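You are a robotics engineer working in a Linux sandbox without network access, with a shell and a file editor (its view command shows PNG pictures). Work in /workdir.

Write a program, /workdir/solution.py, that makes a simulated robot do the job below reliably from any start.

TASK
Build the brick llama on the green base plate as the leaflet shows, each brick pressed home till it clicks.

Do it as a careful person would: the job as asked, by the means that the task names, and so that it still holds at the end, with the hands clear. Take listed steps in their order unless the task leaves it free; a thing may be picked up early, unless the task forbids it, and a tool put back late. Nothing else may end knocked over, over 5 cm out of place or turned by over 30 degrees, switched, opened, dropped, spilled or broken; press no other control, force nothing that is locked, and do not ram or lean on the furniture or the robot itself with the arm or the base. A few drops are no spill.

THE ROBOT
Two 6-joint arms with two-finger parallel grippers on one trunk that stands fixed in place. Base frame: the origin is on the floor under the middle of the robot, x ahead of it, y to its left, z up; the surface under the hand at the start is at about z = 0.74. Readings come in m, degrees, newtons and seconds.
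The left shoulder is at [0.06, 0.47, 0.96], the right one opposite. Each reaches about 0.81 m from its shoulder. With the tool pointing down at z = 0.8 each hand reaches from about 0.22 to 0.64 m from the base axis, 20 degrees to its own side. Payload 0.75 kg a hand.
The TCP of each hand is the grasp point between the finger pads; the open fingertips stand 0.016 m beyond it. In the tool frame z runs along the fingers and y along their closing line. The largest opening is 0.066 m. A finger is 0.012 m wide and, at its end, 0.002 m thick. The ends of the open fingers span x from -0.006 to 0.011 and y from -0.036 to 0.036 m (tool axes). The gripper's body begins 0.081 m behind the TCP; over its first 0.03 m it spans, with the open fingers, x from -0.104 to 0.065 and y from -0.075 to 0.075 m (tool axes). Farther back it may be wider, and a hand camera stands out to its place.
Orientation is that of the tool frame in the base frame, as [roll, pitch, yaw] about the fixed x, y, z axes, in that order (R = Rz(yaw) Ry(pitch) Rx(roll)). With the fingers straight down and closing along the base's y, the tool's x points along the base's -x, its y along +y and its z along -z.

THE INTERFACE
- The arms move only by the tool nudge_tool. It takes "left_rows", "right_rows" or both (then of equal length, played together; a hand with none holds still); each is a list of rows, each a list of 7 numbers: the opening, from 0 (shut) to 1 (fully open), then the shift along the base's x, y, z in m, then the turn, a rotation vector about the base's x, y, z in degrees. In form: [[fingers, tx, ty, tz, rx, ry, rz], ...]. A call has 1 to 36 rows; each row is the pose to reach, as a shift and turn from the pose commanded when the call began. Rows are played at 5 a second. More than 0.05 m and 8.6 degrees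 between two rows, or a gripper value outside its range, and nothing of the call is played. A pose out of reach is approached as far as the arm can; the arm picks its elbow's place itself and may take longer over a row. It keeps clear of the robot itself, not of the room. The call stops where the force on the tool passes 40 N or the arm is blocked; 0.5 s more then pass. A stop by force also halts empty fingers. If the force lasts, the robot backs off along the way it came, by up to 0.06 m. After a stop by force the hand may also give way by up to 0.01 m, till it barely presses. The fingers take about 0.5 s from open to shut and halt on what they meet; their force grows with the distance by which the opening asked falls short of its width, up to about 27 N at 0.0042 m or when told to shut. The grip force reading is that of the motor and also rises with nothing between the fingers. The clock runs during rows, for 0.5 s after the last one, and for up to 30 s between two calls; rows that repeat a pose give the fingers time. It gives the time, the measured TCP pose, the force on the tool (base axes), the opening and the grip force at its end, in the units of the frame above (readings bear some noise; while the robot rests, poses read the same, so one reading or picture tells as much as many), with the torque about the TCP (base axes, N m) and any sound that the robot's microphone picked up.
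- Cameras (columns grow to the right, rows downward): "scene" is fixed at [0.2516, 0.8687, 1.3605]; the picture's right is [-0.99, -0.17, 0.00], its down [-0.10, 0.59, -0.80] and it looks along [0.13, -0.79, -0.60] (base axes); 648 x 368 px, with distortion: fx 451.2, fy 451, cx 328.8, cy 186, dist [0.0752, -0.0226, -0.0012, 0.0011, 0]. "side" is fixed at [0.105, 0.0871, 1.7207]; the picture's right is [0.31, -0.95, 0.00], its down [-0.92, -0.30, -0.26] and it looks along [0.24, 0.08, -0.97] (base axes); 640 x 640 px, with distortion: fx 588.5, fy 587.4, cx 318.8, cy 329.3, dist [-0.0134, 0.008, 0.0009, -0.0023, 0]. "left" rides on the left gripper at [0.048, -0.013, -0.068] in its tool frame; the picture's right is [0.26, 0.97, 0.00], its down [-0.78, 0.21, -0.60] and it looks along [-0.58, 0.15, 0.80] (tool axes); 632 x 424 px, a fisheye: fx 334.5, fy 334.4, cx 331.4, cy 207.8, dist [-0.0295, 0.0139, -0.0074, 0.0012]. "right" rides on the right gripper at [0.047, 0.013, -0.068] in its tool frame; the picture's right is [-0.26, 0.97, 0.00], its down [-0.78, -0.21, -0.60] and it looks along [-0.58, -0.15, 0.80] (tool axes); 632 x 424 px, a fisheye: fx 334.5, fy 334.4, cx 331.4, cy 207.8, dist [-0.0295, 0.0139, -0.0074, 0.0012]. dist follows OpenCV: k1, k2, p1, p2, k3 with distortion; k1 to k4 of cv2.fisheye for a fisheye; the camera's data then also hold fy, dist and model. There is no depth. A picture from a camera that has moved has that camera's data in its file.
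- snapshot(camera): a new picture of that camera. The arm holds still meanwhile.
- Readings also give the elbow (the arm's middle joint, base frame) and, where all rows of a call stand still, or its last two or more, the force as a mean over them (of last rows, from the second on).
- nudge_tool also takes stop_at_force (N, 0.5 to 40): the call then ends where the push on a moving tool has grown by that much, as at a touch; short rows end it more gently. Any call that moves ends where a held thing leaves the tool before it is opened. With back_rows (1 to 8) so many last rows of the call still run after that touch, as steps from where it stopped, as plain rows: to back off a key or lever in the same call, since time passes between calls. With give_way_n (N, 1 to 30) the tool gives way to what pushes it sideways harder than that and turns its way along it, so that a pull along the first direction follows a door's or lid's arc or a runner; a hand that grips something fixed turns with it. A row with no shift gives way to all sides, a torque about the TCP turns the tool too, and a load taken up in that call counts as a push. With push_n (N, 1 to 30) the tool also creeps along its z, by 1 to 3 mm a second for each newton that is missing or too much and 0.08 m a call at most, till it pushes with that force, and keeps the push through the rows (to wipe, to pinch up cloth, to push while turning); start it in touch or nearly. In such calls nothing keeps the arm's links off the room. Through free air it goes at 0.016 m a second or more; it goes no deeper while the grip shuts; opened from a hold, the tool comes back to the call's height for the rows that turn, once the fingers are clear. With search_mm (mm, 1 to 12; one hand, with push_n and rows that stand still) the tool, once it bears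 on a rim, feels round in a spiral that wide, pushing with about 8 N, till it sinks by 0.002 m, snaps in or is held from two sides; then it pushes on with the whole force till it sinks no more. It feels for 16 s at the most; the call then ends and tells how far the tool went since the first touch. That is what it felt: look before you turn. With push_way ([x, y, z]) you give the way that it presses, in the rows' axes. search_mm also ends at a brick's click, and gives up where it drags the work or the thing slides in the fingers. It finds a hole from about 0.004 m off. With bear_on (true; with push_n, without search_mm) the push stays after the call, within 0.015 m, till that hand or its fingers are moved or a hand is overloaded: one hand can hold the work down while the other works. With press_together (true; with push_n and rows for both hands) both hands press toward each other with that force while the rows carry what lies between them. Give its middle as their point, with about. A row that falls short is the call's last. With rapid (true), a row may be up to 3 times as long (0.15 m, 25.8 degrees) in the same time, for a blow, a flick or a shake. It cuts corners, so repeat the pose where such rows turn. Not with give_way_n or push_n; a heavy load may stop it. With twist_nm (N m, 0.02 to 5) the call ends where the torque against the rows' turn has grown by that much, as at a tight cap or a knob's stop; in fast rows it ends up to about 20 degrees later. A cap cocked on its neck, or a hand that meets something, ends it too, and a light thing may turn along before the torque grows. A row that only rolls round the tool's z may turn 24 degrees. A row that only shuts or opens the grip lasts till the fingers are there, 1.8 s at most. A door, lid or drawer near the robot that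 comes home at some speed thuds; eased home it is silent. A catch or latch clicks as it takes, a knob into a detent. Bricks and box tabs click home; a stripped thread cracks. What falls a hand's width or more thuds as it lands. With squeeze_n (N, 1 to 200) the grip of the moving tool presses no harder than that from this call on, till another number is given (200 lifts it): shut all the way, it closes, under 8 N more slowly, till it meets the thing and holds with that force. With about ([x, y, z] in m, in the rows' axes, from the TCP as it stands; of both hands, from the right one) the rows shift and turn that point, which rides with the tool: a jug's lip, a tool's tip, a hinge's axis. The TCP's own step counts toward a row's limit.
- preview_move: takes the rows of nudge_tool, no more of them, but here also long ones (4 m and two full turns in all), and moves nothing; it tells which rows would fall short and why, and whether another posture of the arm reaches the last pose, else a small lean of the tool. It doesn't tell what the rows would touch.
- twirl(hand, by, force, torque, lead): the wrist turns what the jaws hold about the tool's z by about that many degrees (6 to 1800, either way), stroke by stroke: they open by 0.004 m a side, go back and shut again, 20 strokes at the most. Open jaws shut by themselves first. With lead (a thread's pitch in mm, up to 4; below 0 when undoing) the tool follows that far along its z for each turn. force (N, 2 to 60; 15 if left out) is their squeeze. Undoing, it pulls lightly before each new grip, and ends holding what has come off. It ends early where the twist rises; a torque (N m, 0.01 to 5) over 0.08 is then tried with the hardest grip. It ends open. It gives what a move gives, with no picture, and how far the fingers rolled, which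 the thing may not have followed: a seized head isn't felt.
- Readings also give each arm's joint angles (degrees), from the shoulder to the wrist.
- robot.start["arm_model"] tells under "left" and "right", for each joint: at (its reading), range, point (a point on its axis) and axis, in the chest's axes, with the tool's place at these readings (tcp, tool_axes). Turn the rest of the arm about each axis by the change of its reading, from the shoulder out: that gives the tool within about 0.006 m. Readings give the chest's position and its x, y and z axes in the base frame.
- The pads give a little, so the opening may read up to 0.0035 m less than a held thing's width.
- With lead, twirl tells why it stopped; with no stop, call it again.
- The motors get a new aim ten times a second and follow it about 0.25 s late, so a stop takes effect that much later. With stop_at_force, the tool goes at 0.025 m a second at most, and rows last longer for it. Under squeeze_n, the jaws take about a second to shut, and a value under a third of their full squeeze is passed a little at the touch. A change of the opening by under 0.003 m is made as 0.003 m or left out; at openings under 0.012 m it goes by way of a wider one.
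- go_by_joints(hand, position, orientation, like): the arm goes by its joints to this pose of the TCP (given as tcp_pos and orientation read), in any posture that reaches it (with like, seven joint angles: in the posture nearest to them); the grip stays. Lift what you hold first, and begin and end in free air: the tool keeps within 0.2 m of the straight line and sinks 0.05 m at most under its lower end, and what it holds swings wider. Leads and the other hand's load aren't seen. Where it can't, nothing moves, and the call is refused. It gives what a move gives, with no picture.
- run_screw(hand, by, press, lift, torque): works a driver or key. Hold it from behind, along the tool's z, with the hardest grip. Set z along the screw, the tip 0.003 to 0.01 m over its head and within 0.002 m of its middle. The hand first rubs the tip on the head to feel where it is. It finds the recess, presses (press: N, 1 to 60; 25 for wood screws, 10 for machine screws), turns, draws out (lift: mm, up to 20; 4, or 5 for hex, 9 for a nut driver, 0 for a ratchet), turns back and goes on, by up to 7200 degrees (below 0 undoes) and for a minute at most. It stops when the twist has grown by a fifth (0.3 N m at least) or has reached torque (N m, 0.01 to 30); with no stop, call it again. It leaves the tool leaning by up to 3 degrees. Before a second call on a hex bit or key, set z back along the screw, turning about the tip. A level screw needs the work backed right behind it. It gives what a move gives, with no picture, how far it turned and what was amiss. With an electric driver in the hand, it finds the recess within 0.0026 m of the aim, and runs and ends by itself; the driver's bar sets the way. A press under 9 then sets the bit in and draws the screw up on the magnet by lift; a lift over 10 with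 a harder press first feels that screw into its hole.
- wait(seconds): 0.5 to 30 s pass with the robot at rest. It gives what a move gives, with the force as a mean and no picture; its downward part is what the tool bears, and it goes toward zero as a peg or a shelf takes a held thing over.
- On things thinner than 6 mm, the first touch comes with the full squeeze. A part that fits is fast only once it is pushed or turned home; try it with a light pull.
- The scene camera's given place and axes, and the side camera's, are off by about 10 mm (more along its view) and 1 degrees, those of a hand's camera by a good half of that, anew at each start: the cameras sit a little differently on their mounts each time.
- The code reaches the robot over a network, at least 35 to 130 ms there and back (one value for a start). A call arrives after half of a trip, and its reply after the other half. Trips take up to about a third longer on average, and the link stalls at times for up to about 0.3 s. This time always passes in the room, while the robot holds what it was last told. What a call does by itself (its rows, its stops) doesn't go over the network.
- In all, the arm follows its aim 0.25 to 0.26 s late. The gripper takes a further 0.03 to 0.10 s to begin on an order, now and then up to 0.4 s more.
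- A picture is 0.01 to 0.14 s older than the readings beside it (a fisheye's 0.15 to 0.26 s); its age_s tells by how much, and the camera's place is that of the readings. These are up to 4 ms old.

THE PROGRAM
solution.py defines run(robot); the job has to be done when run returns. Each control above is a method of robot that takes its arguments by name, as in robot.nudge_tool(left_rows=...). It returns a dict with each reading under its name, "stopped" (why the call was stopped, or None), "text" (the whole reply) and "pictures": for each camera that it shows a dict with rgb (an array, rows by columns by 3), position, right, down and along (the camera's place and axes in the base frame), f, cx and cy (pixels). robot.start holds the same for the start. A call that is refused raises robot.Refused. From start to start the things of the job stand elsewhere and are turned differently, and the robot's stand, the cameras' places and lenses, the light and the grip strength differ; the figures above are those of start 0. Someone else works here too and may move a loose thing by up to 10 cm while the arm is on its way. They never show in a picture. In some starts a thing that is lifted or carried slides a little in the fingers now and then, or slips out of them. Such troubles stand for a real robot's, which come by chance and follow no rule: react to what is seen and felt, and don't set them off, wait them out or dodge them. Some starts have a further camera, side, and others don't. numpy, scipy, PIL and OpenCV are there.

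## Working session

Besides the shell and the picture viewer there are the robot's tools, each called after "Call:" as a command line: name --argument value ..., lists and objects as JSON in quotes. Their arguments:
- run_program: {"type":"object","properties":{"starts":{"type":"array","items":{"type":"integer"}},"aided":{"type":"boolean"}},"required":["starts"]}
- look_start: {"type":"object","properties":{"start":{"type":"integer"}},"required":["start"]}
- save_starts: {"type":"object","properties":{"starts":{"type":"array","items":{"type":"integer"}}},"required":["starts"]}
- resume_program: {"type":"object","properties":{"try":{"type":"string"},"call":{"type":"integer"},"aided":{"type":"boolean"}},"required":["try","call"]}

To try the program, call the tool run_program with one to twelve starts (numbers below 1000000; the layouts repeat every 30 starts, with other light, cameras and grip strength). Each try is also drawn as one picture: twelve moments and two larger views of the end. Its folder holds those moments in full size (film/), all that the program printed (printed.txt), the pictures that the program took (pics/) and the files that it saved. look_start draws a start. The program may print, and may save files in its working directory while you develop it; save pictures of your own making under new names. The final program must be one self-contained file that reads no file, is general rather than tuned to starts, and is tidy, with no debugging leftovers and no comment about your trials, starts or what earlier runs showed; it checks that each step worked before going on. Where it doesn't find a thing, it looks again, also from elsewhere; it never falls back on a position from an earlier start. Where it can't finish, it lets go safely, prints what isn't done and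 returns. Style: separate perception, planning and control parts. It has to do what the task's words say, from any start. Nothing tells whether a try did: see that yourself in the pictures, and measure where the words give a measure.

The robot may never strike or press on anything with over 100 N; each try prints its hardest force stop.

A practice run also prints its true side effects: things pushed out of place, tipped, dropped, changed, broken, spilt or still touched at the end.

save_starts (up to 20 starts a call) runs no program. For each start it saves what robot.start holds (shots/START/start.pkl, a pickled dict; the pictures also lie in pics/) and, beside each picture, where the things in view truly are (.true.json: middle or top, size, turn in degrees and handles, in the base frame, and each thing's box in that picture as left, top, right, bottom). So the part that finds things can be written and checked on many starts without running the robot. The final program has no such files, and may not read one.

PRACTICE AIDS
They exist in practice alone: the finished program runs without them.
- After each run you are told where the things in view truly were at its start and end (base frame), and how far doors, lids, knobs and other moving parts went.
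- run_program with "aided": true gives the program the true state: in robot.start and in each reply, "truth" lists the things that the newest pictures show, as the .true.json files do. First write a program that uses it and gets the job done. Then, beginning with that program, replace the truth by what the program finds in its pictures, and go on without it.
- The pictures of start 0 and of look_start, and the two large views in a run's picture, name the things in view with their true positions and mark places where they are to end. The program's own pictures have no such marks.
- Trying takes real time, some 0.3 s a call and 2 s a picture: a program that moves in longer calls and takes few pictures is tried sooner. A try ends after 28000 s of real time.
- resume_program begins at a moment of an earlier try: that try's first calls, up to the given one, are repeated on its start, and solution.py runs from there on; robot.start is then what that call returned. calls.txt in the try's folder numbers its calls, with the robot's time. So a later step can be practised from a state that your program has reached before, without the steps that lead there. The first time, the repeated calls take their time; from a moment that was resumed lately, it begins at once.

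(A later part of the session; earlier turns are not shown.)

```bash
cd /workdir; cat src/a_geometry.py src/b_kit.py
```

```text
"""Builds the brick llama of the leaflet on the green base plate.

The file has five parts: geometry, the kit, perception, planning and control.
Poses are 4x4 matrices; lengths are in metres and angles in radians.
"""
import copy
from collections import Counter
from dataclasses import dataclass, field, replace
from functools import lru_cache
from itertools import islice

import cv2
import numpy as np
from scipy.optimize import least_squares
from scipy.spatial import ConvexHull, KDTree
from scipy.spatial.transform import Rotation

# =============================================================================
# Geometry
# =============================================================================

MM = 0.001
DEG = np.pi / 180
UP = np.array([0.0, 0.0, 1.0])


def rot(vector):
    return cv2.Rodrigues(np.asarray(vector, float))[0]


def rotvec(matrix):
    return Rotation.from_matrix(matrix[:3, :3]).as_rotvec()


def pose(position=(0, 0, 0), turn=(0, 0, 0)):
    """A pose from a position and a rotation vector or matrix."""
    result = np.eye(4)
    result[:3, :3] = turn if np.ndim(turn) == 2 else rot(turn)
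    result[:3, 3] = position
    return result


def flat_pose(x, y, z, yaw):
    return pose((x, y, z), (0, 0, yaw))


def flat_poses(rows):
    """A stack of poses from rows of x, y, z and yaw."""
    result = np.tile(np.eye(4), (len(rows), 1, 1))
    result[:, :3, :3] = Rotation.from_rotvec(rows[:, 3:] * UP).as_matrix()
    result[:, :3, 3] = rows[:, :3]
    return result


def inv(a):
    return pose(-a[:3, :3].T @ a[:3, 3], a[:3, :3].T)


def apply(a, points):
    """Points moved by a pose, or by each of a stack of poses."""
    moved = np.asarray(points) @ np.swapaxes(a[..., :3, :3], -1, -2)
    return moved + (a[:3, 3] if a.ndim == 2 else a[:, None, :3, 3])


def shifted(a, shift):
    return pose(a[:3, 3] + shift, a[:3, :3])


def raised(a, height):
    return shifted(a, height * UP)


def difference(a, b):
    """Shift and turn, in the axes of a, that lead from a to b."""
    step = inv(a) @ b
    return np.r_[step[:3, 3], rotvec(step)]


def between(a, b, share):
    turn = rot(share * rotvec(b[:3, :3] @ a[:3, :3].T))
    return pose(a[:3, 3] + share * (b[:3, 3] - a[:3, 3]), turn @ a[:3, :3])


def strides(a, b, shift, turn=7 * DEG):
    """How many steps of at most this shift and turn lead from one pose to another."""
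    step = difference(a, b)
    return int(max(norm(step[:3]) / shift, norm(step[3:]) / turn)) + 1


def yaw_of(a):
    return np.arctan2(a[1, 0], a[0, 0])


def tilt_of(a):
    return np.arccos(np.clip(a[2, 2], -1, 1))


def wrap(angle):
    return (angle + np.pi) % (2 * np.pi) - np.pi


def norm(vectors):
    return np.linalg.norm(vectors, axis=-1)


def unit(vectors):
    return vectors / (norm(vectors)[..., None] + 1e-12)


def grid(*axes):
    return np.stack(np.meshgrid(*axes, indexing="ij"), -1).reshape(-1, len(axes))


def hull_planes(corners):
    """The faces of a convex solid as rows (normal, offset), negative inside."""
    return np.unique(ConvexHull(corners).equations.round(7), axis=0)


def outside(points, planes):
    """About how far points lie outside a convex solid; negative inside."""
    return (points @ planes[:, :3].T + planes[:, 3]).max(-1)


def tool_axes(heading, lean):
    """The tool with its fingers down, leaning their tips toward the heading."""
    return rot((0, 0, heading)) @ rot((0, -lean, 0)) @ np.diag([-1.0, 1.0, -1.0])


class Kinematics:
    """An arm as waist, shoulder, elbow and a roll-pitch-roll wrist."""

    FLANGE = np.array([[0.0, 0.0, 1.0], [0.0, 1.0, 0.0], [-1.0, 0.0, 0.0]])

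    def __init__(self, start, side):
        model = start["arm_model"][side]
        chest = pose(start["chest position"], np.array(start["chest axes"]).T)
        real = [i for i, (low, high) in enumerate(model["range"]) if high > low]
        points = apply(chest, model["point"])[real]
        tool = chest @ pose(model["tcp"], rotvec(np.array(model["tool_axes"]).T))
        self.shoulder = points[1]
        self.upper = norm(points[2] - points[1])
        self.fore = norm(points[4] - points[2])
        self.hand = norm(tool[:3, 3] - points[4])
        angles = self.angles(tool)
        axes = (np.array(model["axis"]) @ chest[:3, :3].T)[real]
        signs = np.sign((self.jacobian(angles)[3:].T * axes).sum(1))
        room = (np.array(model["range"]) - np.array(model["at"])[:, None])[real] * DEG
        self.limits = np.sort(angles[:, None] + signs[:, None] * room, axis=1)

    def wrist(self, tool):
        return tool[..., :3, 3] - self.hand * tool[..., :3, 2]

    def elbow(self, angles):
        return self.shoulder + self.upper * (rot((0, 0, angles[0])) @ rot((0, angles[1], 0)))[:, 0]

    def slack(self, tool):
        """How much farther the arm could stretch before it is nearly straight or the shoulder is at its stop."""
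        to = self.wrist(tool) - self.shoulder
        out, up = norm(to[..., :2]), to[..., 2]
        lowest = 2.2 * DEG - self.limits[1, 1]
        at_stop = self.fore - np.hypot(out - self.upper * np.cos(lowest), up - self.upper * np.sin(lowest))
        straight = self.upper + self.fore - 8 * MM - norm(to)
        return np.minimum(straight, np.where((up < out * np.tan(lowest)) & (out > self.upper), at_stop, np.inf))

    def angles(self, tool):
        to = self.wrist(tool) - self.shoulder
        a, b = self.upper, self.fore
        bend = np.arccos(np.clip((to @ to - a * a - b * b) / (2 * a * b), -1, 1))
        waist = np.arctan2(to[1], to[0])
        lift = -np.arctan2(to[2], np.hypot(to[0], to[1])) - np.arctan2(b * np.sin(bend), a + b * np.cos(bend))
        w = (rot((0, 0, waist)) @ rot((0, lift + bend, 0))).T @ tool[:3, :3] @ self.FLANGE.T
        return np.array([waist, lift, bend, np.arctan2(w[1, 0], -w[2, 0]),
                         np.arccos(np.clip(w[0, 0], -1, 1)), np.arctan2(w[0, 1], w[0, 2])])

    def tool(self, angles):
        upper = rot((0, 0, angles[0])) @ rot((0, angles[1], 0))
        fore = upper @ rot((0, angles[2], 0))
        hand = fore @ rot((angles[3], 0, 0)) @ rot((0, angles[4], 0)) @ rot((angles[5], 0, 0))
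        place = self.shoulder + self.upper * upper[:, 0] + self.fore * fore[:, 0] + self.hand * hand[:, 0]
        return pose(place, hand @ self.FLANGE)

    def jacobian(self, angles):
        here = self.tool(angles)
        columns = [self.tool(angles + 1e-5 * step) for step in np.eye(6)]
        return np.array([np.r_[(c - here)[:3, 3], rotvec(c[:3, :3] @ here[:3, :3].T)] for c in columns]).T / 1e-5

    def line(self, start, goal, stride=0.03):
        """Joint angles along a straight line between two tool poses."""
        count = strides(start, goal, stride)
        return np.array([self.angles(between(start, goal, (k + 1) / count)) for k in range(count)])

    def arc(self, start, goal, stride=0.035):
        """Joint angles in even steps from one set to another."""
        stations = [self.tool(angles) for angles in np.linspace(start, goal, 7)]
        count = sum(strides(a, b, stride / 6, 1.2 * DEG) for a, b in zip(stations, stations[1:])) // 6
        return np.linspace(start, goal, max(count, int(abs(goal - start).max() / (10 * DEG)) + 1) + 1)[1:]

    def reaches(self, tool, slack):
        if self.slack(tool) < slack:
            return False
        angles = self.angles(tool)
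        margin = np.minimum(angles - self.limits[:, 0], self.limits[:, 1] - angles)
        return margin[1] > 2 * DEG and margin[[0, 2, 3, 4, 5]].min() > 8 * DEG and angles[4] > 9 * DEG


# =============================================================================
# The kit: shapes of the bricks, the leaflet's llama and the robot's hand
# =============================================================================

PITCH = 16 * MM
BRICK_HEIGHT = 19.2 * MM
PLATE_HEIGHT = 6.4 * MM
STUD_HEIGHT = 4.0 * MM
STUD_RADIUS = 4.63 * MM
HOLE_RADIUS = 2.89 * MM
SLOPE_LIP = 7.3 * MM
TABLE_Z = 0.740
BOARD_Z = 0.746

EDGE, HOLE, RIM, FOOT = range(4)


@dataclass(eq=False)
class Outline:
    """Points on the edges of a thing, and the convex solids that may hide them."""

    points: np.ndarray
    tangents: np.ndarray
    outward: np.ndarray
    kinds: np.ndarray
    owners: np.ndarray
    solids: list = field(default_factory=list)

    @classmethod
    def of(cls, points, tangents, outward, kind):
        spread = [np.broadcast_to(v, points.shape) for v in (tangents, outward)]
        return cls(points, *spread, np.full(len(points), kind), np.zeros(len(points), int))

    @classmethod
    def line(cls, a, b, kind=EDGE, outward=(0, 0, 0), spacing=2.5 * MM):
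        count = max(1, int(norm(b - a) / spacing))
        share = (np.arange(count)[:, None] + 0.5) / count
        return cls.of(a + share * (b - a), unit(b - a), outward, kind)

    @classmethod
    def ring(cls, centre, radius, count, kind):
        angle = np.arange(count) * 2 * np.pi / count
        out = np.c_[np.cos(angle), np.sin(angle), 0 * angle]
        return cls.of(centre + radius * out, np.cross(UP, out), out, kind)

    @classmethod
    def joined(cls, pieces):
        columns = zip(*[(p.points, p.tangents, p.outward, p.kinds, p.owners + i) for i, p in enumerate(pieces)])
        return cls(*map(np.concatenate, columns), [s for p in pieces for s in p.solids])

    def moved(self, by):
        turn = by[:3, :3].T
        return Outline(apply(by, self.points), self.tangents @ turn, self.outward @ turn, self.kinds,
                       self.owners, [s @ inv(by) for s in self.solids])

    def only(self, which):
        return Outline(self.points[which], self.tangents[which], self.outward[which], self.kinds[which],
                       self.owners[which], self.solids)


class Shape:
    """A brick with its origin under its middle and x along its length; a slope falls toward +x."""

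    def __init__(self, length, width, form="box"):
        self.form = form
        self.height = PLATE_HEIGHT if form == "plate" else BRICK_HEIGHT
        self.half = np.array([length, width]) * PITCH / 2 - (0.45 if form == "round" else 0.27) * MM
        self.turns = 1 if form == "slope" else 4 if length == width else 2
        cells = grid(np.arange(length) - (length - 1) / 2, np.arange(width) - (width - 1) / 2) * PITCH
        cells = cells[cells[:, 0] < 0] if form == "slope" else cells
        self.studs = np.c_[cells, np.full(len(cells), self.height)]
        self.corners, pieces = self.cylinder() if form == "round" else self.prism()
        for stud in self.studs:
            top = stud + STUD_HEIGHT * UP
            pieces += [Outline.ring(top, HOLE_RADIUS, 10, HOLE), Outline.ring(top, STUD_RADIUS, 12, RIM),
                       Outline.ring(stud, STUD_RADIUS, 12, FOOT)]
        self.planes = hull_planes(self.corners)
        self.outline = Outline.joined(pieces)
        self.outline.owners[:] = 0
        self.outline.solids = [self.planes]
        self.sketch = self.outline.only(slice(None, None, 2))
        self.middle = self.height / 2 * UP
        self.box = grid(*np.c_[-self.half, self.half], [0, self.height + STUD_HEIGHT])
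        inner = grid(*[np.linspace(3 * MM - h, h - 3 * MM, int(h / (3 * MM))) for h in self.half],
                     np.linspace(3 * MM, self.height - 2 * MM, 3))
        self.filling = inner[outside(inner, self.planes) < -1.5 * MM]

    def cylinder(self):
        rings = [Outline.ring(z * UP, self.half[0], 36, EDGE) for z in (0, self.height)]
        return np.concatenate([ring.points[::2] for ring in rings]), rings

    def prism(self):
        (a, b), h = self.half, self.height
        front = [(a, SLOPE_LIP), (0, h)] if self.form == "slope" else [(a, h)]
        profile = [(-a, 0), (a, 0), *front, (-a, h)]
        corners = np.array([[x, y, z] for y in (-b, b) for x, z in profile])
        n = len(profile)
        pairs = [pair for i in range(n) for pair in ((i, (i + 1) % n), (n + i, n + (i + 1) % n), (i, n + i))]
        return corners, [Outline.line(corners[i], corners[j]) for i, j in pairs]

    def alike(self):
        """The turns after which the brick looks the same."""
        return [flat_pose(0, 0, 0, 2 * np.pi * k / self.turns) for k in range(self.turns)]

    def turned_like(self, place, other):
        """Of the poses that look like place, the one that is turned most like the other."""
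        return max((place @ turn for turn in self.alike()), key=lambda p: (p[:3, :3] * other[:3, :3]).sum())

    def resting(self, turn):
        """The pose of the brick, so turned, with its middle over the origin and its lowest point at z = 0."""
        lowest = (np.r_[self.corners, self.studs + STUD_HEIGHT * UP] @ turn[2]).min()
        return pose(np.r_[-turn[:2] @ self.middle, -lowest], turn)

    def fallen(self):
        """The ways in which the brick can lie on a side or on its studs."""
        turns = [(90, 0, 0), (180, 0, 0)] + [(0, -90, 0)] * (self.turns < 4)
        turns += [(-90, 0, 0), (0, 135, 0)] * (self.form == "slope")
        return [self.resting(rot(np.array(turn) * DEG)) for turn in turns]


SHAPES = {"2x2": Shape(2, 2), "2x3": Shape(3, 2), "2x6": Shape(6, 2), "1x2": Shape(2, 1),
          "slope": Shape(2, 2, "slope"), "round": Shape(2, 2, "round"), "plate": Shape(10, 4, "plate")}


@dataclass(frozen=True)
class Kind:
    colour: str
    form: str

    @property
    def shape(self):
        return SHAPES[self.form]

    def __str__(self):
        return f"{self.colour} {self.form}"


@dataclass(frozen=True)
class Step:
    """A brick of the llama: its middle in studs from the plate's tail end, its layer and its turn.

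    It is held that many studs along its length from its middle, over what bears it, and goes onto so many studs.
    """

    kind: Kind
    middle: float
    layer: int
    degrees: int = 0
    held_at: float = 0
    studs: int = 4

    @property
    def place(self):
        return flat_pose((self.middle - 5) * PITCH, 0, PLATE_HEIGHT + self.layer * BRICK_HEIGHT, self.degrees * DEG)


PLATE = Kind("green", "plate")
LLAMA = [
    Step(Kind("brown", "2x2"), 6, 0), Step(Kind("brown", "2x2"), 2, 0),
    Step(Kind("white", "2x2"), 2, 1), Step(Kind("white", "2x2"), 6, 1),
    Step(Kind("white", "2x6"), 4, 2, studs=8),
    Step(Kind("red", "2x2"), 4, 3), Step(Kind("white", "slope"), 2, 3, 180, held_at=-0.3),
    Step(Kind("white", "2x3"), 6.5, 3, held_at=-0.5), Step(Kind("yellow", "round"), 4, 4),
    Step(Kind("pink", "2x2"), 7, 4), Step(Kind("white", "2x2"), 7, 5),
    Step(Kind("beige", "2x3"), 7.5, 6, held_at=-0.5),
    Step(Kind("brown", "1x2"), 6.5, 7, 90, studs=2), Step(Kind("white", "slope"), 8, 7, held_at=-0.3),
]
KINDS = list(dict.fromkeys(step.kind for step in LLAMA))


def model_parts(steps):
    """The plate and the bricks of these steps, as shapes with their poses on the plate."""
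    return [(PLATE.shape, np.eye(4))] + [(step.kind.shape, step.place) for step in steps]


def model_outline(steps):
    return Outline.joined([shape.outline.moved(place) for shape, place in model_parts(steps)])


# A finger in the tool frame, in mm, with y counted outward from its gripping face.
FINGER_EDGES = [((8.4, 0.4, 16), (-0.3, 0.3, 16), (0, -1, 0)),
                ((-0.3, 0.3, 16), (-13.6, 4.0, -20), (-1, -1, 0)),
                ((9.5, 2.5, 16), (16.5, 18.5, -20), (1, 1, 1))]
FINGER_SECTIONS = [(16, (-0.5, 9.5), (0, 2.5)), (-20, (-14, 17), (2.5, 18.5)), (-72, (-35, 34), (0, 43))]
FULL_GAP = 66 * MM
FINGERTIP = np.array([4.0, 0.0, 16.0]) * MM
# The rest of the hand as boxes, in mm: finger rail, brackets, camera and wrist.
HAND_BOXES = [((-40, 40), (-76, 76), (-130, -76)), ((-104, 65), (-32, 32), (-140, -81)),
              ((32, 66), (-28, 28), (-81, -58)), ((-40, 40), (-40, 40), (-240, -140))]


def at_finger(points_mm, gap, sign):
    return (np.asarray(points_mm, float) * MM + [0, gap / 2, 0]) * [1, sign, 1]


def finger_outline(gap):
    lines = [Outline.line(*at_finger([a, b], gap, sign), HOLE, np.multiply(out, [1, sign, 1]), 2 * MM)
             for sign in (-1, 1) for a, b, out in FINGER_EDGES]
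    return Outline.joined(lines)


def finger_solids(gap):
    sections = [grid(xs, ys, [z]) for z, xs, ys in FINGER_SECTIONS]
    return [hull_planes(at_finger(np.r_[a, b], gap, sign))
            for sign in (-1, 1) for a, b in zip(sections, sections[1:])]


def box_skin(ranges, spacing):
    """Points on the surface of a box that is given by its ranges along x, y and z."""
    points = grid(*[np.linspace(low, high, int((high - low) / spacing) + 2) for low, high in ranges])
    return points[(np.isclose(points, points.min(0)) | np.isclose(points, points.max(0))).any(1)]


@lru_cache
def hand_points(gap):
    """Points on the hand in the tool frame, each with the room that it is to keep around it."""
    heights, xs, ys = (np.array(column)[::-1] for column in zip(*FINGER_SECTIONS))
    finger = np.concatenate([grid(*[np.linspace(*[np.interp(z, heights, span[:, end]) for end in (0, 1)], count)
                                    for span, count in ((xs, 3), (ys, 2))], [z])
                             for z in (16, 12, 8, 4, 0, -6, -12, -20, -32, -45, -58, -72)])
    fingers = np.concatenate([at_finger(finger, gap, sign) for sign in (-1, 1)])
    body = np.concatenate([box_skin(box, 24) for box in HAND_BOXES]) * MM
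    points = np.r_[fingers, body]
    return points, np.interp(-points[:, 2], [0, 60 * MM], [0, 6 * MM])
```

```bash
cd /workdir; cat src/h_arm.py src/i_build.py
```

```text
# =============================================================================
# Control
# =============================================================================

class Mishap(Exception):
    """Something did not go as planned; the scene has to be looked at again."""


class Arm:
    """One arm with its camera. It moves to true poses in spite of its joints' slop and offsets."""

    SLOP = np.array([0.15, 1.15, 0.4, 0.15, 0.15, 0.15]) * DEG
    STILL = np.array([0.02, 0.03, 0.03, 0.08, 0.05, 0.1]) * DEG
    RUN_IN = np.array([0.5, 0.7, 0.7, 1.0, 1.0, 1.0]) * DEG
    DEAD_ZONE = np.array([0, 0.8, 0.2, 0, 0, 0]) * DEG
    STIFFNESS = np.array([5.3, 4.3, 9.0, 2.0, 2.0, 2.0]) / DEG

    def __init__(self, robot, side):
        self.robot, self.side = robot, side
        self.kinematics = Kinematics(robot.start, side)
        self.read(robot.start)
        self.nominal = inv(self.kinematics.tool(self.angles)) @ camera_pose(robot.start["pictures"][side])
        self.eye = Eye(self.kinematics, self.nominal)
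        self.lag = np.zeros(6)
        self.opening = FULL_GAP
        self.clicks = 0

    def read(self, reply):
        turn = Rotation.from_euler("xyz", reply[f"{self.side}_orientation"], degrees=True).as_matrix()
        self.angles = self.kinematics.angles(pose(reply[f"{self.side}_tcp_pos"], turn))
        self.gap = reply[f"{self.side}_finger_gap"]
        self.reply = reply

    @property
    def tool(self):
        return self.eye.tool(self.angles)

    def snapshot(self):
        return self.robot.snapshot(camera=self.side)["pictures"][self.side]

    def picture(self, data, angles, gap):
        tool = self.eye.tool(angles)
        return Picture(data, self.eye.camera(angles), [solid @ inv(tool) for solid in finger_solids(gap)])

    def look(self):
        return self.picture(self.snapshot(), self.angles, self.gap)

    def play(self, aims, **options):
        """Sends the motors' aims through these joint angles; tells whether it got through."""
        start = self.angles + self.lag
        before = previous = self.kinematics.tool(start)
        poses = []
        for a, b in zip([start, *aims], aims):
            goal = self.kinematics.tool(b)
            count = strides(previous, goal, 0.045, 8 * DEG)
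            poses += [self.kinematics.tool(a + (b - a) * (k + 1) / count) for k in range(count)]
            previous = goal
        for first in range(0, len(poses), 36):
            batch = poses[first:first + 36]
            rows = [[self.opening / FULL_GAP, *(p - before)[:3, 3], *rotvec(p[:3, :3] @ before[:3, :3].T) / DEG]
                    for p in batch]
            self.read(self.robot.nudge_tool(**{f"{self.side}_rows": rows}, **options))
            self.clicks += "click" in self.reply["text"]
            if self.reply["stopped"]:
                self.lag = np.zeros(6)
                return False
            before = batch[-1]
        self.lag = aims[-1] - self.angles
        return True

    def lead(self, path):
        """Motor aims for a path of true joint angles: each joint is led by its slop, taken up before it turns."""
        aims, here, lag = [], self.angles, self.lag
        for goal in np.array(path) - self.eye.offsets:
            moves = abs(goal - here) > self.STILL
            new_lag = np.where(moves, self.SLOP * np.sign(goal - here), lag)
            if (abs(new_lag - lag) > self.SLOP)[1:3].any():
                aims.append(here + new_lag)
            here, lag = np.where(moves, goal, here), new_lag
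            aims.append(here + lag)
        return aims

    def follow(self, path, ease=(0.45, 0.15, 0, 0), touching=False):
        """Moves through true joint angles, slowing toward the last; in free air, that tells the motors' aims anew."""
        before = path[-2] if len(path) > 1 else self.angles + self.eye.offsets
        aims = self.lead([*path[:-1], *(path[-1] + share * (before - path[-1]) for share in ease)])
        if not self.play(aims):
            raise Mishap(f"the {self.side} arm was stopped: {self.reply['stopped']}")
        if not touching:
            expected = aims[-1] - (path[-1] - self.eye.offsets)
            self.lag = np.where(abs(expected) > 0.99 * self.SLOP, expected, np.clip(self.lag, -self.SLOP, self.SLOP))

    def straight(self, goal, stride=0.015):
        self.follow(self.kinematics.line(self.tool, goal, stride))

    def land(self, goal, origin, touching=False):
        """Comes to the goal from the shift origin, with a slight turn that keeps every joint sliding to the end."""
        angles = self.kinematics.angles(goal)
        turns = grid(*[np.array([-1.2, -0.7, -0.35, 0.35, 0.7, 1.2]) * DEG] * 3)
        runs = np.c_[np.tile(-origin, (len(turns), 1)), turns] @ np.linalg.inv(self.kinematics.jacobian(angles)).T
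        unfit = (np.log(abs(runs) / self.RUN_IN + 1e-9) ** 2).sum(1) + 100 * (runs[:, 1] < 0)
        run = runs[unfit.argmin()]
        path = self.kinematics.line(self.tool, self.kinematics.tool(angles - run), 0.012)
        self.follow([*path, path[-1], angles], (1, 0.9, 0.7, 0.45, 0.2, 0, 0), touching)

    def grip(self, opening, rows=3):
        self.opening = min(opening, FULL_GAP)
        lag = self.lag
        self.play([self.angles + lag] * rows)

    def press(self, force, rows=5):
        """Winds each joint up by just what makes the tool bear straight down with that force."""
        torques = -force * self.kinematics.jacobian(self.angles + self.eye.offsets)[2]
        lag = torques / self.STIFFNESS + self.DEAD_ZONE * np.sign(torques)
        ramp = np.linspace(self.lag, lag, rows + 1)[1:]
        return self.play(self.angles + np.r_[ramp, [lag] * 2])


# Spots on the table from which each hand's camera surveys it, with the heading of the hand in degrees.
SURVEY = {"right": [(0.36, -0.19, 20), (0.57, -0.13, 0), (0.50, 0.02, 35), (0.33, 0.00, -20)],
          "left": [(0.33, 0.14, 20), (0.46, 0.12, -35), (0.58, 0.16, -10), (0.53, 0.35, 15), (0.34, 0.37, -25)]}
PARKING = {"left": pose((0.30, 0.47, 1.0), tool_axes(0, 0)), "right": pose((0.30, -0.47, 1.0), tool_axes(0, 0))}


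@dataclass(eq=False)
class Load:
    """The brick between the fingers: its kind, its pose in the tool frame, and all that rides with it."""

    kind: Kind
    place: np.ndarray
    width: float
    parts: list

    def points(self):
        return np.concatenate([apply(self.place @ place, box_skin(shape.box[[0, -1]].T, 17 * MM))
                               for shape, place in self.parts])


class Builder:
    """Carries out the planner's moves, checking each by sight and feel."""

    def __init__(self, robot):
        self.arms = {side: Arm(robot, side) for side in ("left", "right")}
        self.scene = Scene()
        self.planner = Planner(self.scene, {side: arm.kinematics for side, arm in self.arms.items()})
        self.arm = None
        self.load = None

    def travel(self, goal):
        arm, load = self.arm, self.load
        room = Room(self.scene, model=load is None or len(load.parts) == 1)
        gap = load.width if load else max(arm.gap, arm.opening)
        arm.follow(room.route(arm.kinematics, arm.tool, goal, gap, load and load.points()))

    def use(self, side):
        """Makes one arm the working one, with the other out of its way."""
        if self.arm is not self.arms[side]:
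            self.arm = self.arms["left" if side == "right" else "right"]
            self.travel(PARKING[self.arm.side])
            self.arm = self.arms[side]

    def viewpoint(self, side, spot, heading, distance=0.22):
        """A clear pose within reach from which the camera looks down on a spot, or None."""
        arm, room = self.arms[side], Room(self.scene)
        sight = arm.nominal[:3, 3] + arm.nominal[:3, :3] @ unit(np.array([0, -0.28, 1])) * distance
        for turn, lean in grid([0, -25, 25, -50, 50], np.arange(-15, 31, 5)) * DEG:
            axes = tool_axes(heading + turn, lean)
            tool = pose(spot - axes @ sight, axes)
            if arm.kinematics.reaches(tool, 15 * MM) and room.clearance(arm.kinematics, tool, FULL_GAP) > 25 * MM:
                return tool
        return None

    def survey_with(self, side):
        """Takes one hand's survey pictures, finds its camera's mount from the fingers in them, and calibrates it."""
        self.use(side)
        arm, taken = self.arm, []
        for number, (x, y, heading) in enumerate(SURVEY[side]):
            tool = self.viewpoint(side, np.array([x, y, BOARD_Z]), heading * DEG)
            if tool is not None:
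                arm.opening = FULL_GAP * (0.8 if number % 2 else 1)
                self.travel(tool)
                taken.append((arm.snapshot(), arm.angles, arm.gap))
        arm.eye.mount = fit_mount([(data, gap) for data, _, gap in taken], arm.nominal)[0]
        shots = [Shot(arm.eye, angles, arm.picture(data, angles, gap)) for data, angles, gap in taken]
        for shot in shots:
            shot.things = find_things(shot.picture, KINDS + [PLATE], shot.picture.eye[:3, 3] + [0.07, 0, 0], 0.22)
        calibrate(shots)
        return shots

    def survey(self):
        self.scene.heights[:] = BOARD_Z + 0.04
        shots = [shot for side in SURVEY for shot in self.survey_with(side)]
        self.misfit = calibrate(shots)
        self.scene.map_table([shot.picture for shot in shots])
        plates = [(thing, shot) for shot in shots for thing in shot.things
                  if thing.kind == PLATE and self.scene.plausible(thing)]
        plates.sort(key=lambda entry: -entry[0].evidence)
        if plates:
            self.scene.locate_plate([shot.picture for _, shot in plates[:3]], [plates[0][0].place])
        for shot in shots:
            self.scene.learn(self.scene.masked(shot.picture), [t for t in shot.things if t.kind != PLATE])
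        return shots

    def seize(self, tool, width, room):
        """Brings the open fingers along their length to a tool pose and shuts them on something of that width."""
        arm = self.arm
        arm.opening = room.opening(arm.kinematics, [tool, backed(tool, 15 * MM)], width) or width + 7 * MM
        arm.land(tool, -12 * MM * tool[:3, 2])
        if norm(difference(tool, arm.tool)[:3]) > 2.5 * MM:
            arm.land(tool, -12 * MM * tool[:3, 2])
        arm.grip(0, rows=5)

    def pick(self, move):
        """Picks the loose brick up; tells whether it was still where the move takes it to be."""
        arm, scene, kind = self.arm, self.scene, move.brick.kind
        arm.opening = min(move.grasp.width + 20 * MM, FULL_GAP)
        self.travel(backed(move.place @ move.grasp.tool, PICK_HOVER))
        picture = arm.look()
        scene.look_over(picture, move.place[:3, 3], 0.06 + kind.shape.half[0])
        brick = min((t for t in scene.loose if t.kind == kind), key=lambda t: norm(t.middle - move.brick.middle), default=None)
        place = brick and kind.shape.turned_like(brick.place, move.place)
        if brick is None or norm(difference(move.place, place) / np.repeat([8 * MM, 10 * DEG], 3)) > 1:
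            scene.look_over(picture, move.place[:3, 3], 0.16)
            return False
        self.seize(place @ move.grasp.tool, move.grasp.width, Room(scene, [brick]))
        scene.loose.remove(brick)
        self.load = Load(kind, inv(arm.tool) @ place, move.grasp.width, [(kind.shape, np.eye(4))])
        self.check_grip()
        arm.straight(raised(arm.tool, PLACE_HOVER))
        return True

    def check_grip(self):
        if abs(self.arm.gap + 1 * MM - self.load.width) > 4 * MM + 0:
            raise Mishap(f"the {self.load.kind} is not in the fingers")

    def see_load(self):
        """Takes a picture, finds the held brick in it, and gives the picture with that brick in the way."""
        arm, load = self.arm, self.load
        self.check_grip()
        picture = arm.look()
        fit = fit_held(picture, load.kind, arm.tool, arm.tool @ load.place)
        self.qualities = [fit.quality()]
        if fit.quality() > 0.25:
            load.place = inv(arm.tool) @ fit.place
        return picture.behind([hull_planes(apply(arm.tool @ load.place, load.kind.shape.box))])

    def holding(self, place):
        """The tool pose that puts the held brick at that place."""
        return place @ inv(self.load.place)

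    def release(self, room):
        arm = self.arm
        arm.grip(room.opening(arm.kinematics, [arm.tool], self.load.width) or self.load.width + 7 * MM)
        self.load = None
        arm.straight(raised(arm.tool, PLACE_HOVER))

    def put_down(self, move):
        arm, scene = self.arm, self.scene
        self.travel(raised(self.holding(move.goal), PLACE_HOVER))
        if not move.grasp.skew:
            self.see_load()
        arm.land(self.holding(raised(move.goal, 0.5 * MM)), 10 * MM * UP)
        brick = Thing(self.load.kind, move.goal, evidence=20, view=0.5)
        self.release(Room(scene))
        scene.loose.append(brick)

    def carry_plate(self, move):
        arm, scene, step = self.arm, self.scene, move.step
        arm.opening = min(move.grasp.width + 20 * MM, FULL_GAP)
        self.travel(backed(move.place @ move.grasp.tool, PICK_HOVER))
        if not scene.locate_plate([arm.look()], [scene.plate]):
            raise Mishap("the plate is not where it was")
        others = [other for other in scene.built if other is not step]
        self.seize(scene.plate @ step.place @ move.grasp.tool, move.grasp.width, Room(scene, built=others))
        parts = [(shape, inv(step.place) @ place) for shape, place in model_parts(scene.built)]
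        self.load = Load(step.kind, inv(arm.tool) @ scene.plate @ step.place, move.grasp.width, parts)
        self.check_grip()
        arm.straight(raised(arm.tool, PLACE_HOVER))
        self.travel(raised(self.holding(move.goal), PLACE_HOVER))
        self.see_load()
        arm.land(self.holding(move.goal), 10 * MM * UP)
        scene.plate = move.goal @ inv(step.place)
        self.release(Room(scene, built=others))

    def misalignment(self, step):
        """Looks at the held brick and the llama; gives the shift and turn from the brick's seat to the brick."""
        fit = fit_model(self.see_load(), self.scene.built, self.scene.plate)
        self.qualities.append(fit.quality())
        if fit.quality() < 0.3:
            raise Mishap("the plate is not where it was")
        self.scene.plate = fit.place
        return difference(fit.place @ step.place, self.arm.tool @ self.load.place)

    def press_home(self, step):
        """Presses the held brick down, harder while it is on the studs but silent; tells whether it is home."""
        arm, force = self.arm, 8 + 2.6 * step.studs
        while True:
            arm.press(force)
            height = self.misalignment(step)[2]
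            force += 5
            home = arm.clicks and height < 1.2 * MM
            if home or height > 3.8 * MM or force > 37:
                arm.press(1, rows=3)
                return home

    def attach(self, move):
        arm, scene, step = self.arm, self.scene, move.step
        beside = [other for other in scene.built if other.layer == step.layer and abs(other.middle - step.middle) < 2.6]
        away = sum(np.sign(step.middle - other.middle) for other in beside) * 3 * MM * scene.plate[:3, 0]
        self.travel(shifted(self.holding(raised(move.goal, PLACE_HOVER)), away))
        if not scene.locate_plate([self.see_load()], [scene.plate]):
            raise Mishap("the plate is not where it was")
        arm.clicks = 0
        for _ in range(10):
            for height in (STUD_HEIGHT + 3 * MM, 1.5 * MM):
                goal = self.holding(raised(scene.plate @ step.place, height))
                arm.land(goal, 9 * MM * UP + away, touching=height < STUD_HEIGHT)
                error = self.misalignment(step)
            if norm(error[:2]) < 1.3 * MM and self.press_home(step):
                break
        else:
            raise Mishap("no click")
        self.release(Room(scene))
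        scene.built.append(step)

    def carry_out(self, move):
        self.use(move.side)
        if move.brick is None:
            self.carry_plate(move)
        elif self.pick(move):
            self.attach(move) if move.step else self.put_down(move)
```

```bash
cd /workdir; cat src/c_fit.py src/d_detect.py
```

```text
# =============================================================================
# Perception
# =============================================================================

def sample(image, pixels):
    """The image's values at fractional pixels; zero outside it."""
    flat = pixels.reshape(-1, 2).astype(np.float32)
    padded = np.r_[flat, np.zeros((1024 - len(flat) % 1024, 2), np.float32)].reshape(-1, 1024, 2)
    values = cv2.remap(image, padded, None, cv2.INTER_LINEAR, borderMode=cv2.BORDER_CONSTANT)
    return values.reshape(-1, *image.shape[2:])[:len(flat)].reshape(pixels.shape[:-1] + image.shape[2:])


def hidden(points, eye, planes, margin=-0.3 * MM):
    """Which points a convex solid, grown by the margin, hides from the eye."""
    here = points @ planes[:, :3].T + planes[:, 3] - margin
    there = planes[:, :3] @ eye + planes[:, 3] - margin
    with np.errstate(divide="ignore", invalid="ignore"):
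        crossing = here / (here - there)
    enters = np.where(here > 0, np.where(there < 0, crossing, 2), 0).max(1)
    leaves = np.where((here <= 0) & (there > 0), crossing, 1).min(1)
    return enters < leaves


def facing(outline, eye):
    """The part of an outline that its own thing does not hide from the eye."""
    clear = (outline.kinds != FOOT) | ((outline.outward * unit(eye - outline.points)).sum(1) > 0.25)
    for planes in outline.solids:
        clear[clear] = ~hidden(outline.points[clear], eye, planes)
    return outline.only(clear)


def camera_pose(data):
    return pose(data["position"], rotvec(np.array([data["right"], data["down"], data["along"]]).T))


# Colours as red, blue and brightness against the play board's, in the terms of hue_of.
PALETTE = {"board": (0, 0, 0), "white": (0.23, -0.22, 0.06), "beige": (0.33, -0.47, 0), "pink": (0.70, 0.02, -0.04),
           "brown": (0.54, -0.41, -0.27), "red": (1.30, -0.21, -0.32), "yellow": (0.57, -1.35, -0.05),
           "green": (-0.66, -0.73, -0.10), "black": (0.23, -0.20, -0.45), "teal": (-0.40, -0.20, 0)}


def hue_of(rgb):
    red, green, blue = np.moveaxis(np.log(np.asarray(rgb, float) + 8), -1, 0)
    return np.stack([red - green, blue - green, 0.3 * green], -1)


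def board_hue(data):
    """The hue of the blue play board, which tells the camera's colour cast."""
    hues = hue_of(np.asarray(data["rgb"])[::4, ::4]).reshape(-1, 3)
    hue = np.array([-0.28, 0.2, 1.42])
    for width in (0.2, 0.12):
        alike = hues[norm(hues - hue) < width]
        hue = np.median(alike, 0) if len(alike) > 200 else hue
    return hue


class Picture:
    """A picture of a hand's fisheye camera, taken from a pose, with the solids that are in the way."""

    def __init__(self, data, eye, blockers=(), cast=None):
        self.focal = np.array([data["f"], data["fy"]])
        self.centre = np.array([data["cx"], data["cy"]])
        self.distortion = np.r_[np.array(data["dist"])[::-1], 1]
        self.image = cv2.GaussianBlur(np.asarray(data["rgb"], np.float32), (0, 0), 0.7)
        self.size = np.array(self.image.shape[1::-1])
        self.eye = eye
        self.blockers = list(blockers)
        self.cast = board_hue(data) if cast is None else cast

    def behind(self, solids):
        """The same picture with more in the way."""
        other = copy.copy(self)
        other.blockers = self.blockers + list(solids)
        return other

    def colours(self, rgb):
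        distances = norm((hue_of(rgb) - self.cast)[..., None, :] - np.array(list(PALETTE.values())))
        return np.array(list(PALETTE))[distances.argmin(-1)]

    def project(self, points):
        local = (points - self.eye[:3, 3]) @ self.eye[:3, :3]
        radius = np.hypot(local[..., 0], local[..., 1]) + 1e-12
        angle = np.minimum(np.arctan2(radius, local[..., 2]), 1.4)
        scale = angle * np.polyval(self.distortion, angle * angle) / radius
        return local[..., :2] * scale[..., None] * self.focal + self.centre

    def rays(self, pixels):
        offset = (pixels - self.centre) / self.focal
        angle = bent = norm(offset) + 1e-12
        for _ in range(8):
            angle = bent / np.polyval(self.distortion, angle * angle)
        local = np.concatenate([offset * (np.sin(angle) / bent)[..., None], np.cos(angle)[..., None]], -1)
        return local @ self.eye[:3, :3].T

    def on_plane(self, pixels, z):
        rays = self.rays(pixels)
        return self.eye[:3, 3] + rays * ((z - self.eye[2, 3]) / np.minimum(rays[..., 2], -1e-3))[..., None]

    def shows(self, points, margin=1 * MM):
        """Which points are in the frame and not behind a blocker."""
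        pixels = self.project(points)
        clear = ((pixels > 4) & (pixels < self.size - 5)).all(-1)
        for planes in self.blockers:
            clear[clear] = ~hidden(points[clear], self.eye[:3, 3], planes, margin)
        return clear

    def visible(self, outline, place):
        """The part of an outline that can be seen when its thing is at that place."""
        seen = facing(outline, apply(inv(place), self.eye[:3, 3]))
        return seen.only(self.shows(apply(place, seen.points)))

    def across(self, outline, place):
        """The pixels of an outline and the directions across its edges there, pointing outward."""
        pixels = self.project(apply(place, outline.points))
        along = unit(self.project(apply(place, outline.points + 1e-4 * outline.tangents)) - pixels)
        out = self.project(apply(place, outline.points + 1e-4 * outline.outward)) - pixels
        normals = along[..., ::-1] * [-1, 1]
        return pixels, normals * np.where((out * normals).sum(-1) < 0, -1, 1)[..., None]

    def find_edges(self, pixels, normals, kinds, reach):
        """How far along each normal the picture's nearest strong edge lies, and its clearness from 0 to 1."""
        steps = np.arange(-reach - 1, reach + 1.01, 0.5)
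        line = pixels[:, None] + steps[None, :, None] * normals[:, None]
        aside = (normals[:, ::-1] * [-1, 1])[:, None]
        profile = sum(sample(self.image, line + k * aside) for k in (-1, 0, 1)) / 3
        profile /= profile.mean((1, 2), keepdims=True) + 20
        strength = edge_strength(profile[:, 2:] - profile[:, :-2], kinds[:, None])
        steps = steps[2:-2]
        before, here, after = strength[:, :-2], strength[:, 1:-1], strength[:, 2:]
        peaks = np.where((here >= before) & (here > after), np.maximum(here, 0), 0)
        best = np.arange(len(pixels)), np.argmax(peaks * np.exp(-(steps / reach) ** 2), 1)
        curve = np.minimum(before[best] - 2 * here[best] + after[best], -1e-6)
        offsets = steps[best[1]] + np.clip(0.25 * (before[best] - after[best]) / curve, -0.5, 0.5)
        return offsets, clearness(peaks[best])


def edge_strength(change, kinds):
    """A hole is darker than what is around it and a stud's rim is brighter; other edges may be either."""
    brighter = change.mean(-1)
    return np.where(kinds == HOLE, brighter, np.where(kinds == RIM, -brighter, np.sqrt((change ** 2).mean(-1))))


def clearness(strength):
    strength = np.maximum(strength, 0)
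    return strength ** 2 / (strength ** 2 + 0.04 ** 2)


EDGE_TRUST = np.array([1.0, 1.0, 0.6, 0.3])
CHANCE = 0.3


@dataclass
class Fit:
    """Where an outline fits, how sure that is, and how well each of its visible points agrees."""

    place: np.ndarray
    information: np.ndarray
    seen: Outline
    agreement: np.ndarray

    def quality(self, which=slice(None)):
        trust = EDGE_TRUST[self.seen.kinds[which]]
        return float(trust @ self.agreement[which] / (trust.sum() + 3))

    def evidence(self):
        return float(EDGE_TRUST[self.seen.kinds] @ (self.agreement - CHANCE))


def spread(shift, height, tilt, turn):
    """The information matrix of a guess that is off by about these mm and degrees."""
    return np.diag(np.r_[np.array([shift, shift, height]) * MM, np.array([tilt, tilt, turn]) * DEG] ** -2.0)


def claims(pixels, normals, kinds, offsets):
    """The share that each point of an outline has in the edge that it found; a nearer point takes it away."""
    found = pixels + offsets[:, None] * normals
    pairs = KDTree(pixels).query_pairs(10, output_type="ndarray")
    own, other = np.r_[pairs, pairs[:, ::-1]].T
    step = found[own] - pixels[other]
    across = abs((step * normals[other]).sum(1))
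    rival = (abs((normals[own] * normals[other]).sum(1)) > 0.9) & (norm(step) ** 2 - across ** 2 < 6 ** 2)
    rival &= (kinds[other] != FOOT) & (kinds[own] + kinds[other] != HOLE + RIM)
    taken = np.bincount(own, rival & (across < abs(offsets[own]) - 0.5), len(pixels)) > 0
    shared = np.bincount(own, rival * ~taken[other] * np.exp(-(norm(found[own] - found[other]) / 3) ** 2), len(pixels))
    return ~taken / (1 + shared)


def fit_outline(views, guess, prior, reaches=(6, 4, 3, 2, 2)):
    """Moves a guessed pose till the outline lies on the edges of the pictures; views are (picture, outline)."""
    place = guess
    for reach in reaches:
        found = []
        for picture, outline in views:
            seen = picture.visible(outline, place)
            pixels, normals = picture.across(seen, place)
            offsets, clear = picture.find_edges(pixels, normals, seen.kinds, reach)
            trust = clear * EDGE_TRUST[seen.kinds] * claims(pixels, normals, seen.kinds, offsets)
            found.append((picture, seen, normals, (pixels * normals).sum(1) + offsets, clear, trust))
        for width in (0.5, 0.33, 0.25):
            information, pull, agreement = prior.copy(), prior @ difference(place, guess), []
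            for picture, seen, normals, goal, clear, trust in found:
                points = apply(place, seen.points)
                at, *nudged = [(picture.project(points + 1e-5 * step) * normals).sum(1)
                               for step in (np.zeros(3), *place[:3, :3].T)]
                slope = (np.array(nudged) - at).T * 1e5
                tolerance = np.hypot(width * reach, 0.2 * MM * norm(slope))
                slope = np.c_[slope, np.cross(seen.points, slope)]
                error = goal - at
                weight = trust / (1 + (error / tolerance) ** 2) ** 2 / (reach / 2) ** 2
                information += slope.T @ (slope * weight[:, None])
                pull += slope.T @ (weight * error)
                agreement.append(clear * np.exp(-error ** 2))
            step = np.linalg.solve(information, pull)
            place = place @ pose(step[:3], step[3:])
    seen = found[0][1] if len(found) == 1 else Outline.joined([entry[1] for entry in found])
    return Fit(place, information, seen, np.concatenate(agreement))


def fit_among(picture, outline, expected, guesses, prior):
    """The best fit that starts from the expected pose or from the most promising of a stack of guesses."""
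    seen = picture.visible(outline, expected)
    seen = seen.only(slice(None, None, len(seen.points) // 250 + 1))
    _, normals = picture.across(seen, expected)
    pixels = picture.project(apply(guesses, seen.points))
    soft = cv2.GaussianBlur(picture.image, (0, 0), 1.3)
    outer, inner = (sample(soft, pixels + step * normals) for step in (2, -2))
    change = (outer - inner) / ((outer + inner).mean(-1, keepdims=True) + 40)
    scores = clearness(edge_strength(change, seen.kinds)) @ EDGE_TRUST[seen.kinds]
    starts = [expected, *guesses[np.argsort(-scores)[:2]]]
    return max((fit_outline([(picture, outline)], start, prior) for start in starts), key=Fit.evidence)


def fit_mount(shots, nominal):
    """The camera's pose on the hand, from pictures of the dark fingers; shots are (picture data, gap)."""
    views = [(Picture(data, nominal), finger_outline(gap)) for data, gap in shots]
    steps = np.arange(-14, 14.1, 2) * MM
    shifts = grid(steps, steps, steps)
    places = np.tile(np.eye(4), (len(shifts), 1, 1))
    places[:, :3, 3] = shifts
    score = -(norm(shifts) / (60 * MM)) ** 2
    for picture, outline in views:
        pixels, normals = picture.across(outline.only(slice(None, None, 2)), places)
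        light = np.log(picture.image.max(2) + 10)
        score += np.clip(sample(light, pixels + 6 * normals) - sample(light, pixels - 6 * normals), -0.5, 0.5).mean(1)
    fits = [fit_outline(views, places[i], spread(5, 5, 0.5, 0.5), (8, 5, 3, 2, 2)) for i in np.argsort(-score)[:6]]
    best = max(fits, key=Fit.quality)
    return inv(best.place) @ nominal, best.quality()


AREA = np.array([[0.20, -0.42], [0.72, 0.58]])


class Overhead:
    """A picture redrawn from straight above, one pixel to the mm, for matching outlines against its edges."""

    WAYS = 16

    def __init__(self, picture, low, high, floor):
        self.picture, self.low, self.floor = picture, low, floor
        self.z = floor + BRICK_HEIGHT
        xs, ys = (np.arange(a, b, 0.5 * MM) for a, b in zip(low, high))
        points = grid(xs, ys, [self.z]).reshape(len(xs), len(ys), 3)
        self.image = cv2.pyrDown(sample(picture.image, picture.project(points)))
        rough = points[::8, ::8]
        clear = picture.shows(rough.reshape(-1, 3), 2 * MM).reshape(rough.shape[:2])
        self.clear = cv2.resize(clear.astype(np.float32), self.image.shape[1::-1]) > 0.99
        level = cv2.blur(self.image.mean(2), (7, 7))[..., None] + 20
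        dx, dy = (cv2.Sobel(self.image, cv2.CV_32F, *order) / (6 * level) for order in ((0, 1), (1, 0)))
        xx, yy, xy = (dx * dx).mean(2), (dy * dy).mean(2), (dx * dy).mean(2)
        self.size = np.sqrt(xx + yy)
        self.way = 0.5 * np.arctan2(2 * xy, xx - yy)
        self.way += np.pi * (np.cos(self.way) * dx.mean(2) + np.sin(self.way) * dy.mean(2) < 0)
        self.weight = clearness(self.size) * (self.size / (cv2.dilate(self.size, np.ones((3, 3))) + 1e-6)) ** 2
        self.responses = self.edge_responses()

    def edge_responses(self):
        """For each direction, where an edge brightens toward it, and then where one runs across it at all."""
        signed = [cv2.dilate(self.weight * np.maximum(np.cos(self.way - angle), 0) ** 6, np.ones((3, 3)))
                  for angle in (np.arange(self.WAYS) * 2 * np.pi / self.WAYS).astype(np.float32)]
        either = np.maximum(signed, np.roll(signed, self.WAYS // 2, 0))
        return np.concatenate([signed, either]).astype(np.float32) * self.clear - np.float32(CHANCE) * self.clear

    def spots(self):
        """Places with edges in more than one direction, the strongest first."""
        weight = self.weight * self.clear
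        total, cos, sin = (cv2.GaussianBlur(weight * part, (0, 0), 9)
                           for part in (1, np.cos(2 * self.way), np.sin(2 * self.way)))
        busy = total - np.hypot(cos, sin)
        peaks = np.argwhere((busy == cv2.dilate(busy, np.ones((21, 21)))) & (busy > 0.03))
        return self.low + peaks[np.argsort(-busy[tuple(peaks.T)])] * MM

    def flatten(self, points):
        eye = self.picture.eye[:3, 3]
        rays = points - eye
        return (eye[:2] + rays[:, :2] * ((self.z - eye[2]) / rays[:, 2:]) - self.low) / MM

    def match(self, shape, place, radius):
        """The best level shift of a brick from a place, by up to the radius, and its score."""
        seen = facing(shape.sketch, apply(inv(place), self.picture.eye[:3, 3])).moved(place)
        pixels = self.flatten(seen.points)
        along, out = (self.flatten(seen.points + 1e-4 * v) - pixels for v in (seen.tangents, seen.outward))
        normals = along[:, ::-1] * [-1, 1]
        flip = ((normals * out).sum(1) < 0) ^ (seen.kinds == RIM)
        ways = np.round((np.arctan2(normals[:, 1], normals[:, 0]) / np.pi + flip) * self.WAYS / 2).astype(int)
        maps = ways % self.WAYS + self.WAYS * np.isin(seen.kinds, (EDGE, FOOT))
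        steps = np.arange(-int(radius / MM), int(radius / MM) + 1, 2)
        rows, columns = (np.clip(np.round(pixels[:, k, None]).astype(int) + steps, 0, self.clear.shape[k] - 1)
                         for k in (0, 1))
        values = self.responses[maps[:, None, None], rows[:, :, None], columns[:, None, :]]
        scores = np.tensordot(EDGE_TRUST[seen.kinds], values, 1)
        best = np.unravel_index(np.argmax(scores), scores.shape)
        return scores[best], shifted(place, np.r_[steps[list(best)] * MM, 0])

    def search(self, shape, spot, radius, rest=np.eye(4)):
        """The poses of a shape near a spot with their scores, the best first."""
        stride = min(10 * DEG, 2.5 * MM / norm(shape.half))
        span = 2 * np.pi / (shape.turns if abs(rest[2, 2]) > 0.99 else 1)
        yaws = np.linspace(0, span, int(span / stride), endpoint=False)
        matches = [self.match(shape, flat_pose(*spot, self.floor, yaw) @ rest, radius) for yaw in yaws]
        return sorted(matches, key=lambda match: -match[0])

    def colours_near(self, spot):
        row, column = ((spot - self.low) / MM).astype(int)
        window = np.s_[max(row - 14, 0):row + 15, max(column - 14, 0):column + 15]
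        names, counts = np.unique(self.picture.colours(self.image[window][self.clear[window]]), return_counts=True)
        return set(names[counts > 50])


@dataclass(eq=False)
class Thing:
    """A brick or the plate as a picture showed it; view is 1 where it was seen whole, near and from above."""

    kind: Kind
    place: np.ndarray
    quality: float = 1.0
    evidence: float = 0.0
    view: float = 1.0

    @property
    def middle(self):
        return apply(self.place, self.kind.shape.middle)

    @property
    def upright(self):
        return tilt_of(self.place) < 35 * DEG

    def gap_to(self, points):
        return outside(apply(inv(self.place), points), self.kind.shape.planes)

    def overlaps(self, other):
        if norm(self.middle - other.middle) > norm(self.kind.shape.half) + norm(other.kind.shape.half):
            return False
        level = shifted(other.place, (self.middle - other.middle) * UP)
        return (self.gap_to(apply(level, other.kind.shape.filling)) < 0).mean() > 0.08


def judged(picture, kind, fit):
    """A fit as a thing, weighed by how well its edges and its colour agree with the picture."""
    shape = kind.shape
    filling = apply(fit.place, shape.filling)
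    clear = picture.shows(filling)
    colours = picture.colours(sample(picture.image, picture.project(filling[clear])))
    purity = (colours == kind.colour).sum() / max(clear.sum(), 1)
    trust = EDGE_TRUST[fit.seen.kinds]
    evidence = fit.evidence() - trust.sum() * max(0.9 - purity, 0)
    sight = picture.eye[:3, 3] - fit.place[:3, 3]
    view = clear.mean() ** 2 * min(0.15 / norm(sight), 1) * min(unit(sight)[2] / 0.75, 1)
    return Thing(kind, fit.place, fit.quality() * min(purity / 0.9, 1), evidence, view)


def refined(picture, kind, place, doubt=(3, 5, 5, 5)):
    """A roughly placed thing, fitted to the picture; the doubt is as for spread."""
    scale = picture.focal[0] / norm(place[:3, 3] - picture.eye[:3, 3]) * MM
    first = np.clip(3 * scale, 4, 10)
    turn = np.kron(np.eye(2), place[:3, :3])
    fit = fit_outline([(picture, kind.shape.outline)], place, turn.T @ spread(*doubt) @ turn,
                      (first, 0.65 * first, 3, 2, 2))
    return judged(picture, kind, fit)


def find_things(picture, kinds, centre, radius, fallen=False, floor=BOARD_Z):
    """The things of these kinds in a square of the table; with fallen, also bricks that lie on a side."""
    low, high = np.maximum(centre[:2] - radius, AREA[0]), np.minimum(centre[:2] + radius, AREA[1])
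    if min(high - low) < 0.04:
        return []
    overhead = Overhead(picture, low, high, floor)
    found = []
    for spot in overhead.spots()[:40]:
        if any(t.quality > 0.5 and t.gap_to(np.r_[spot, t.middle[2]]) < 8 * MM for t in found):
            continue
        colours = overhead.colours_near(spot)
        guesses = []
        for kind in (kind for kind in kinds if kind.colour in colours):
            shape = kind.shape
            for rest in [np.eye(4)] + (shape.fallen() if fallen and kind != PLATE else []):
                matches = overhead.search(shape, spot, norm(shape.half) + 4 * MM, rest)
                guesses += [(score, kind, place) for score, place in matches[:1] if score > 0]
        guesses.sort(key=lambda guess: -guess[0])
        found += [refined(picture, kind, place) for score, kind, place in guesses[:5] if score > 0.4 * guesses[0][0]]
    return apart([thing for thing in found if thing.evidence > 3], lambda thing: thing.evidence)


def apart(things, merit):
    """Of things that would fill the same room, the one with the most merit."""
    kept = []
    for thing in sorted(things, key=merit, reverse=True):
        if not any(other.overlaps(thing) or thing.overlaps(other) for other in kept):
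            kept.append(thing)
    return kept


def fit_held(picture, kind, tool, expected):
    """A brick between the pads, where it may have slid along them or turned about their closing line."""
    pads = tool @ pose(FINGERTIP - [0, 0, 5 * MM])
    slides = grid(np.arange(-8, 9, 2) * MM, np.arange(-6, 9, 2) * MM, np.arange(-20, 21, 4) * DEG)
    guesses = pads @ np.array([pose((x, 0, z), (0, turn, 0)) for x, z, turn in slides]) @ inv(pads) @ expected
    sizes = np.r_[3 * MM, 0.7 * MM, 3 * MM, 1 * DEG, 5 * DEG, (5 if kind.form == "round" else 1) * DEG]
    turn = np.kron(np.eye(2), tool[:3, :3].T @ expected[:3, :3])
    return fit_among(picture, kind.shape.outline, expected, guesses, turn.T @ np.diag(sizes ** -2.0) @ turn)


def fit_model(picture, built, expected):
    """The plate with the bricks on it, standing within a few mm of where it is expected."""
    steps = np.arange(-4.5, 5, 1.5) * MM
    guesses = expected @ flat_poses(grid(steps, steps, [0], np.array([-2, 0, 2]) * DEG))
    return fit_among(picture, model_outline(built), expected, guesses, spread(3, 1.5, 0.5, 2))


def find_model(pictures, built, guesses):
    """The fit of the plate and its bricks that the pictures bear out best, up to some studs from a guess."""
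    views = [(picture, model_outline(built)) for picture in pictures]

    def fit_at(place):
        return fit_outline(views, place, spread(2, 1.5, 0.5, 1.5), (4, 2, 2))

    best = max((fit_at(fit_model(pictures[0], built, guess).place) for guess in guesses), key=Fit.evidence)
    for _ in range(4):
        beside = [fit_at(best.place @ pose((x * PITCH, y * PITCH, 0))) for x, y in ((1, 0), (-1, 0), (0, 1), (0, -1))]
        better = max(beside, key=Fit.evidence)
        if better.evidence() <= best.evidence():
            break
        best = better
    return best
```

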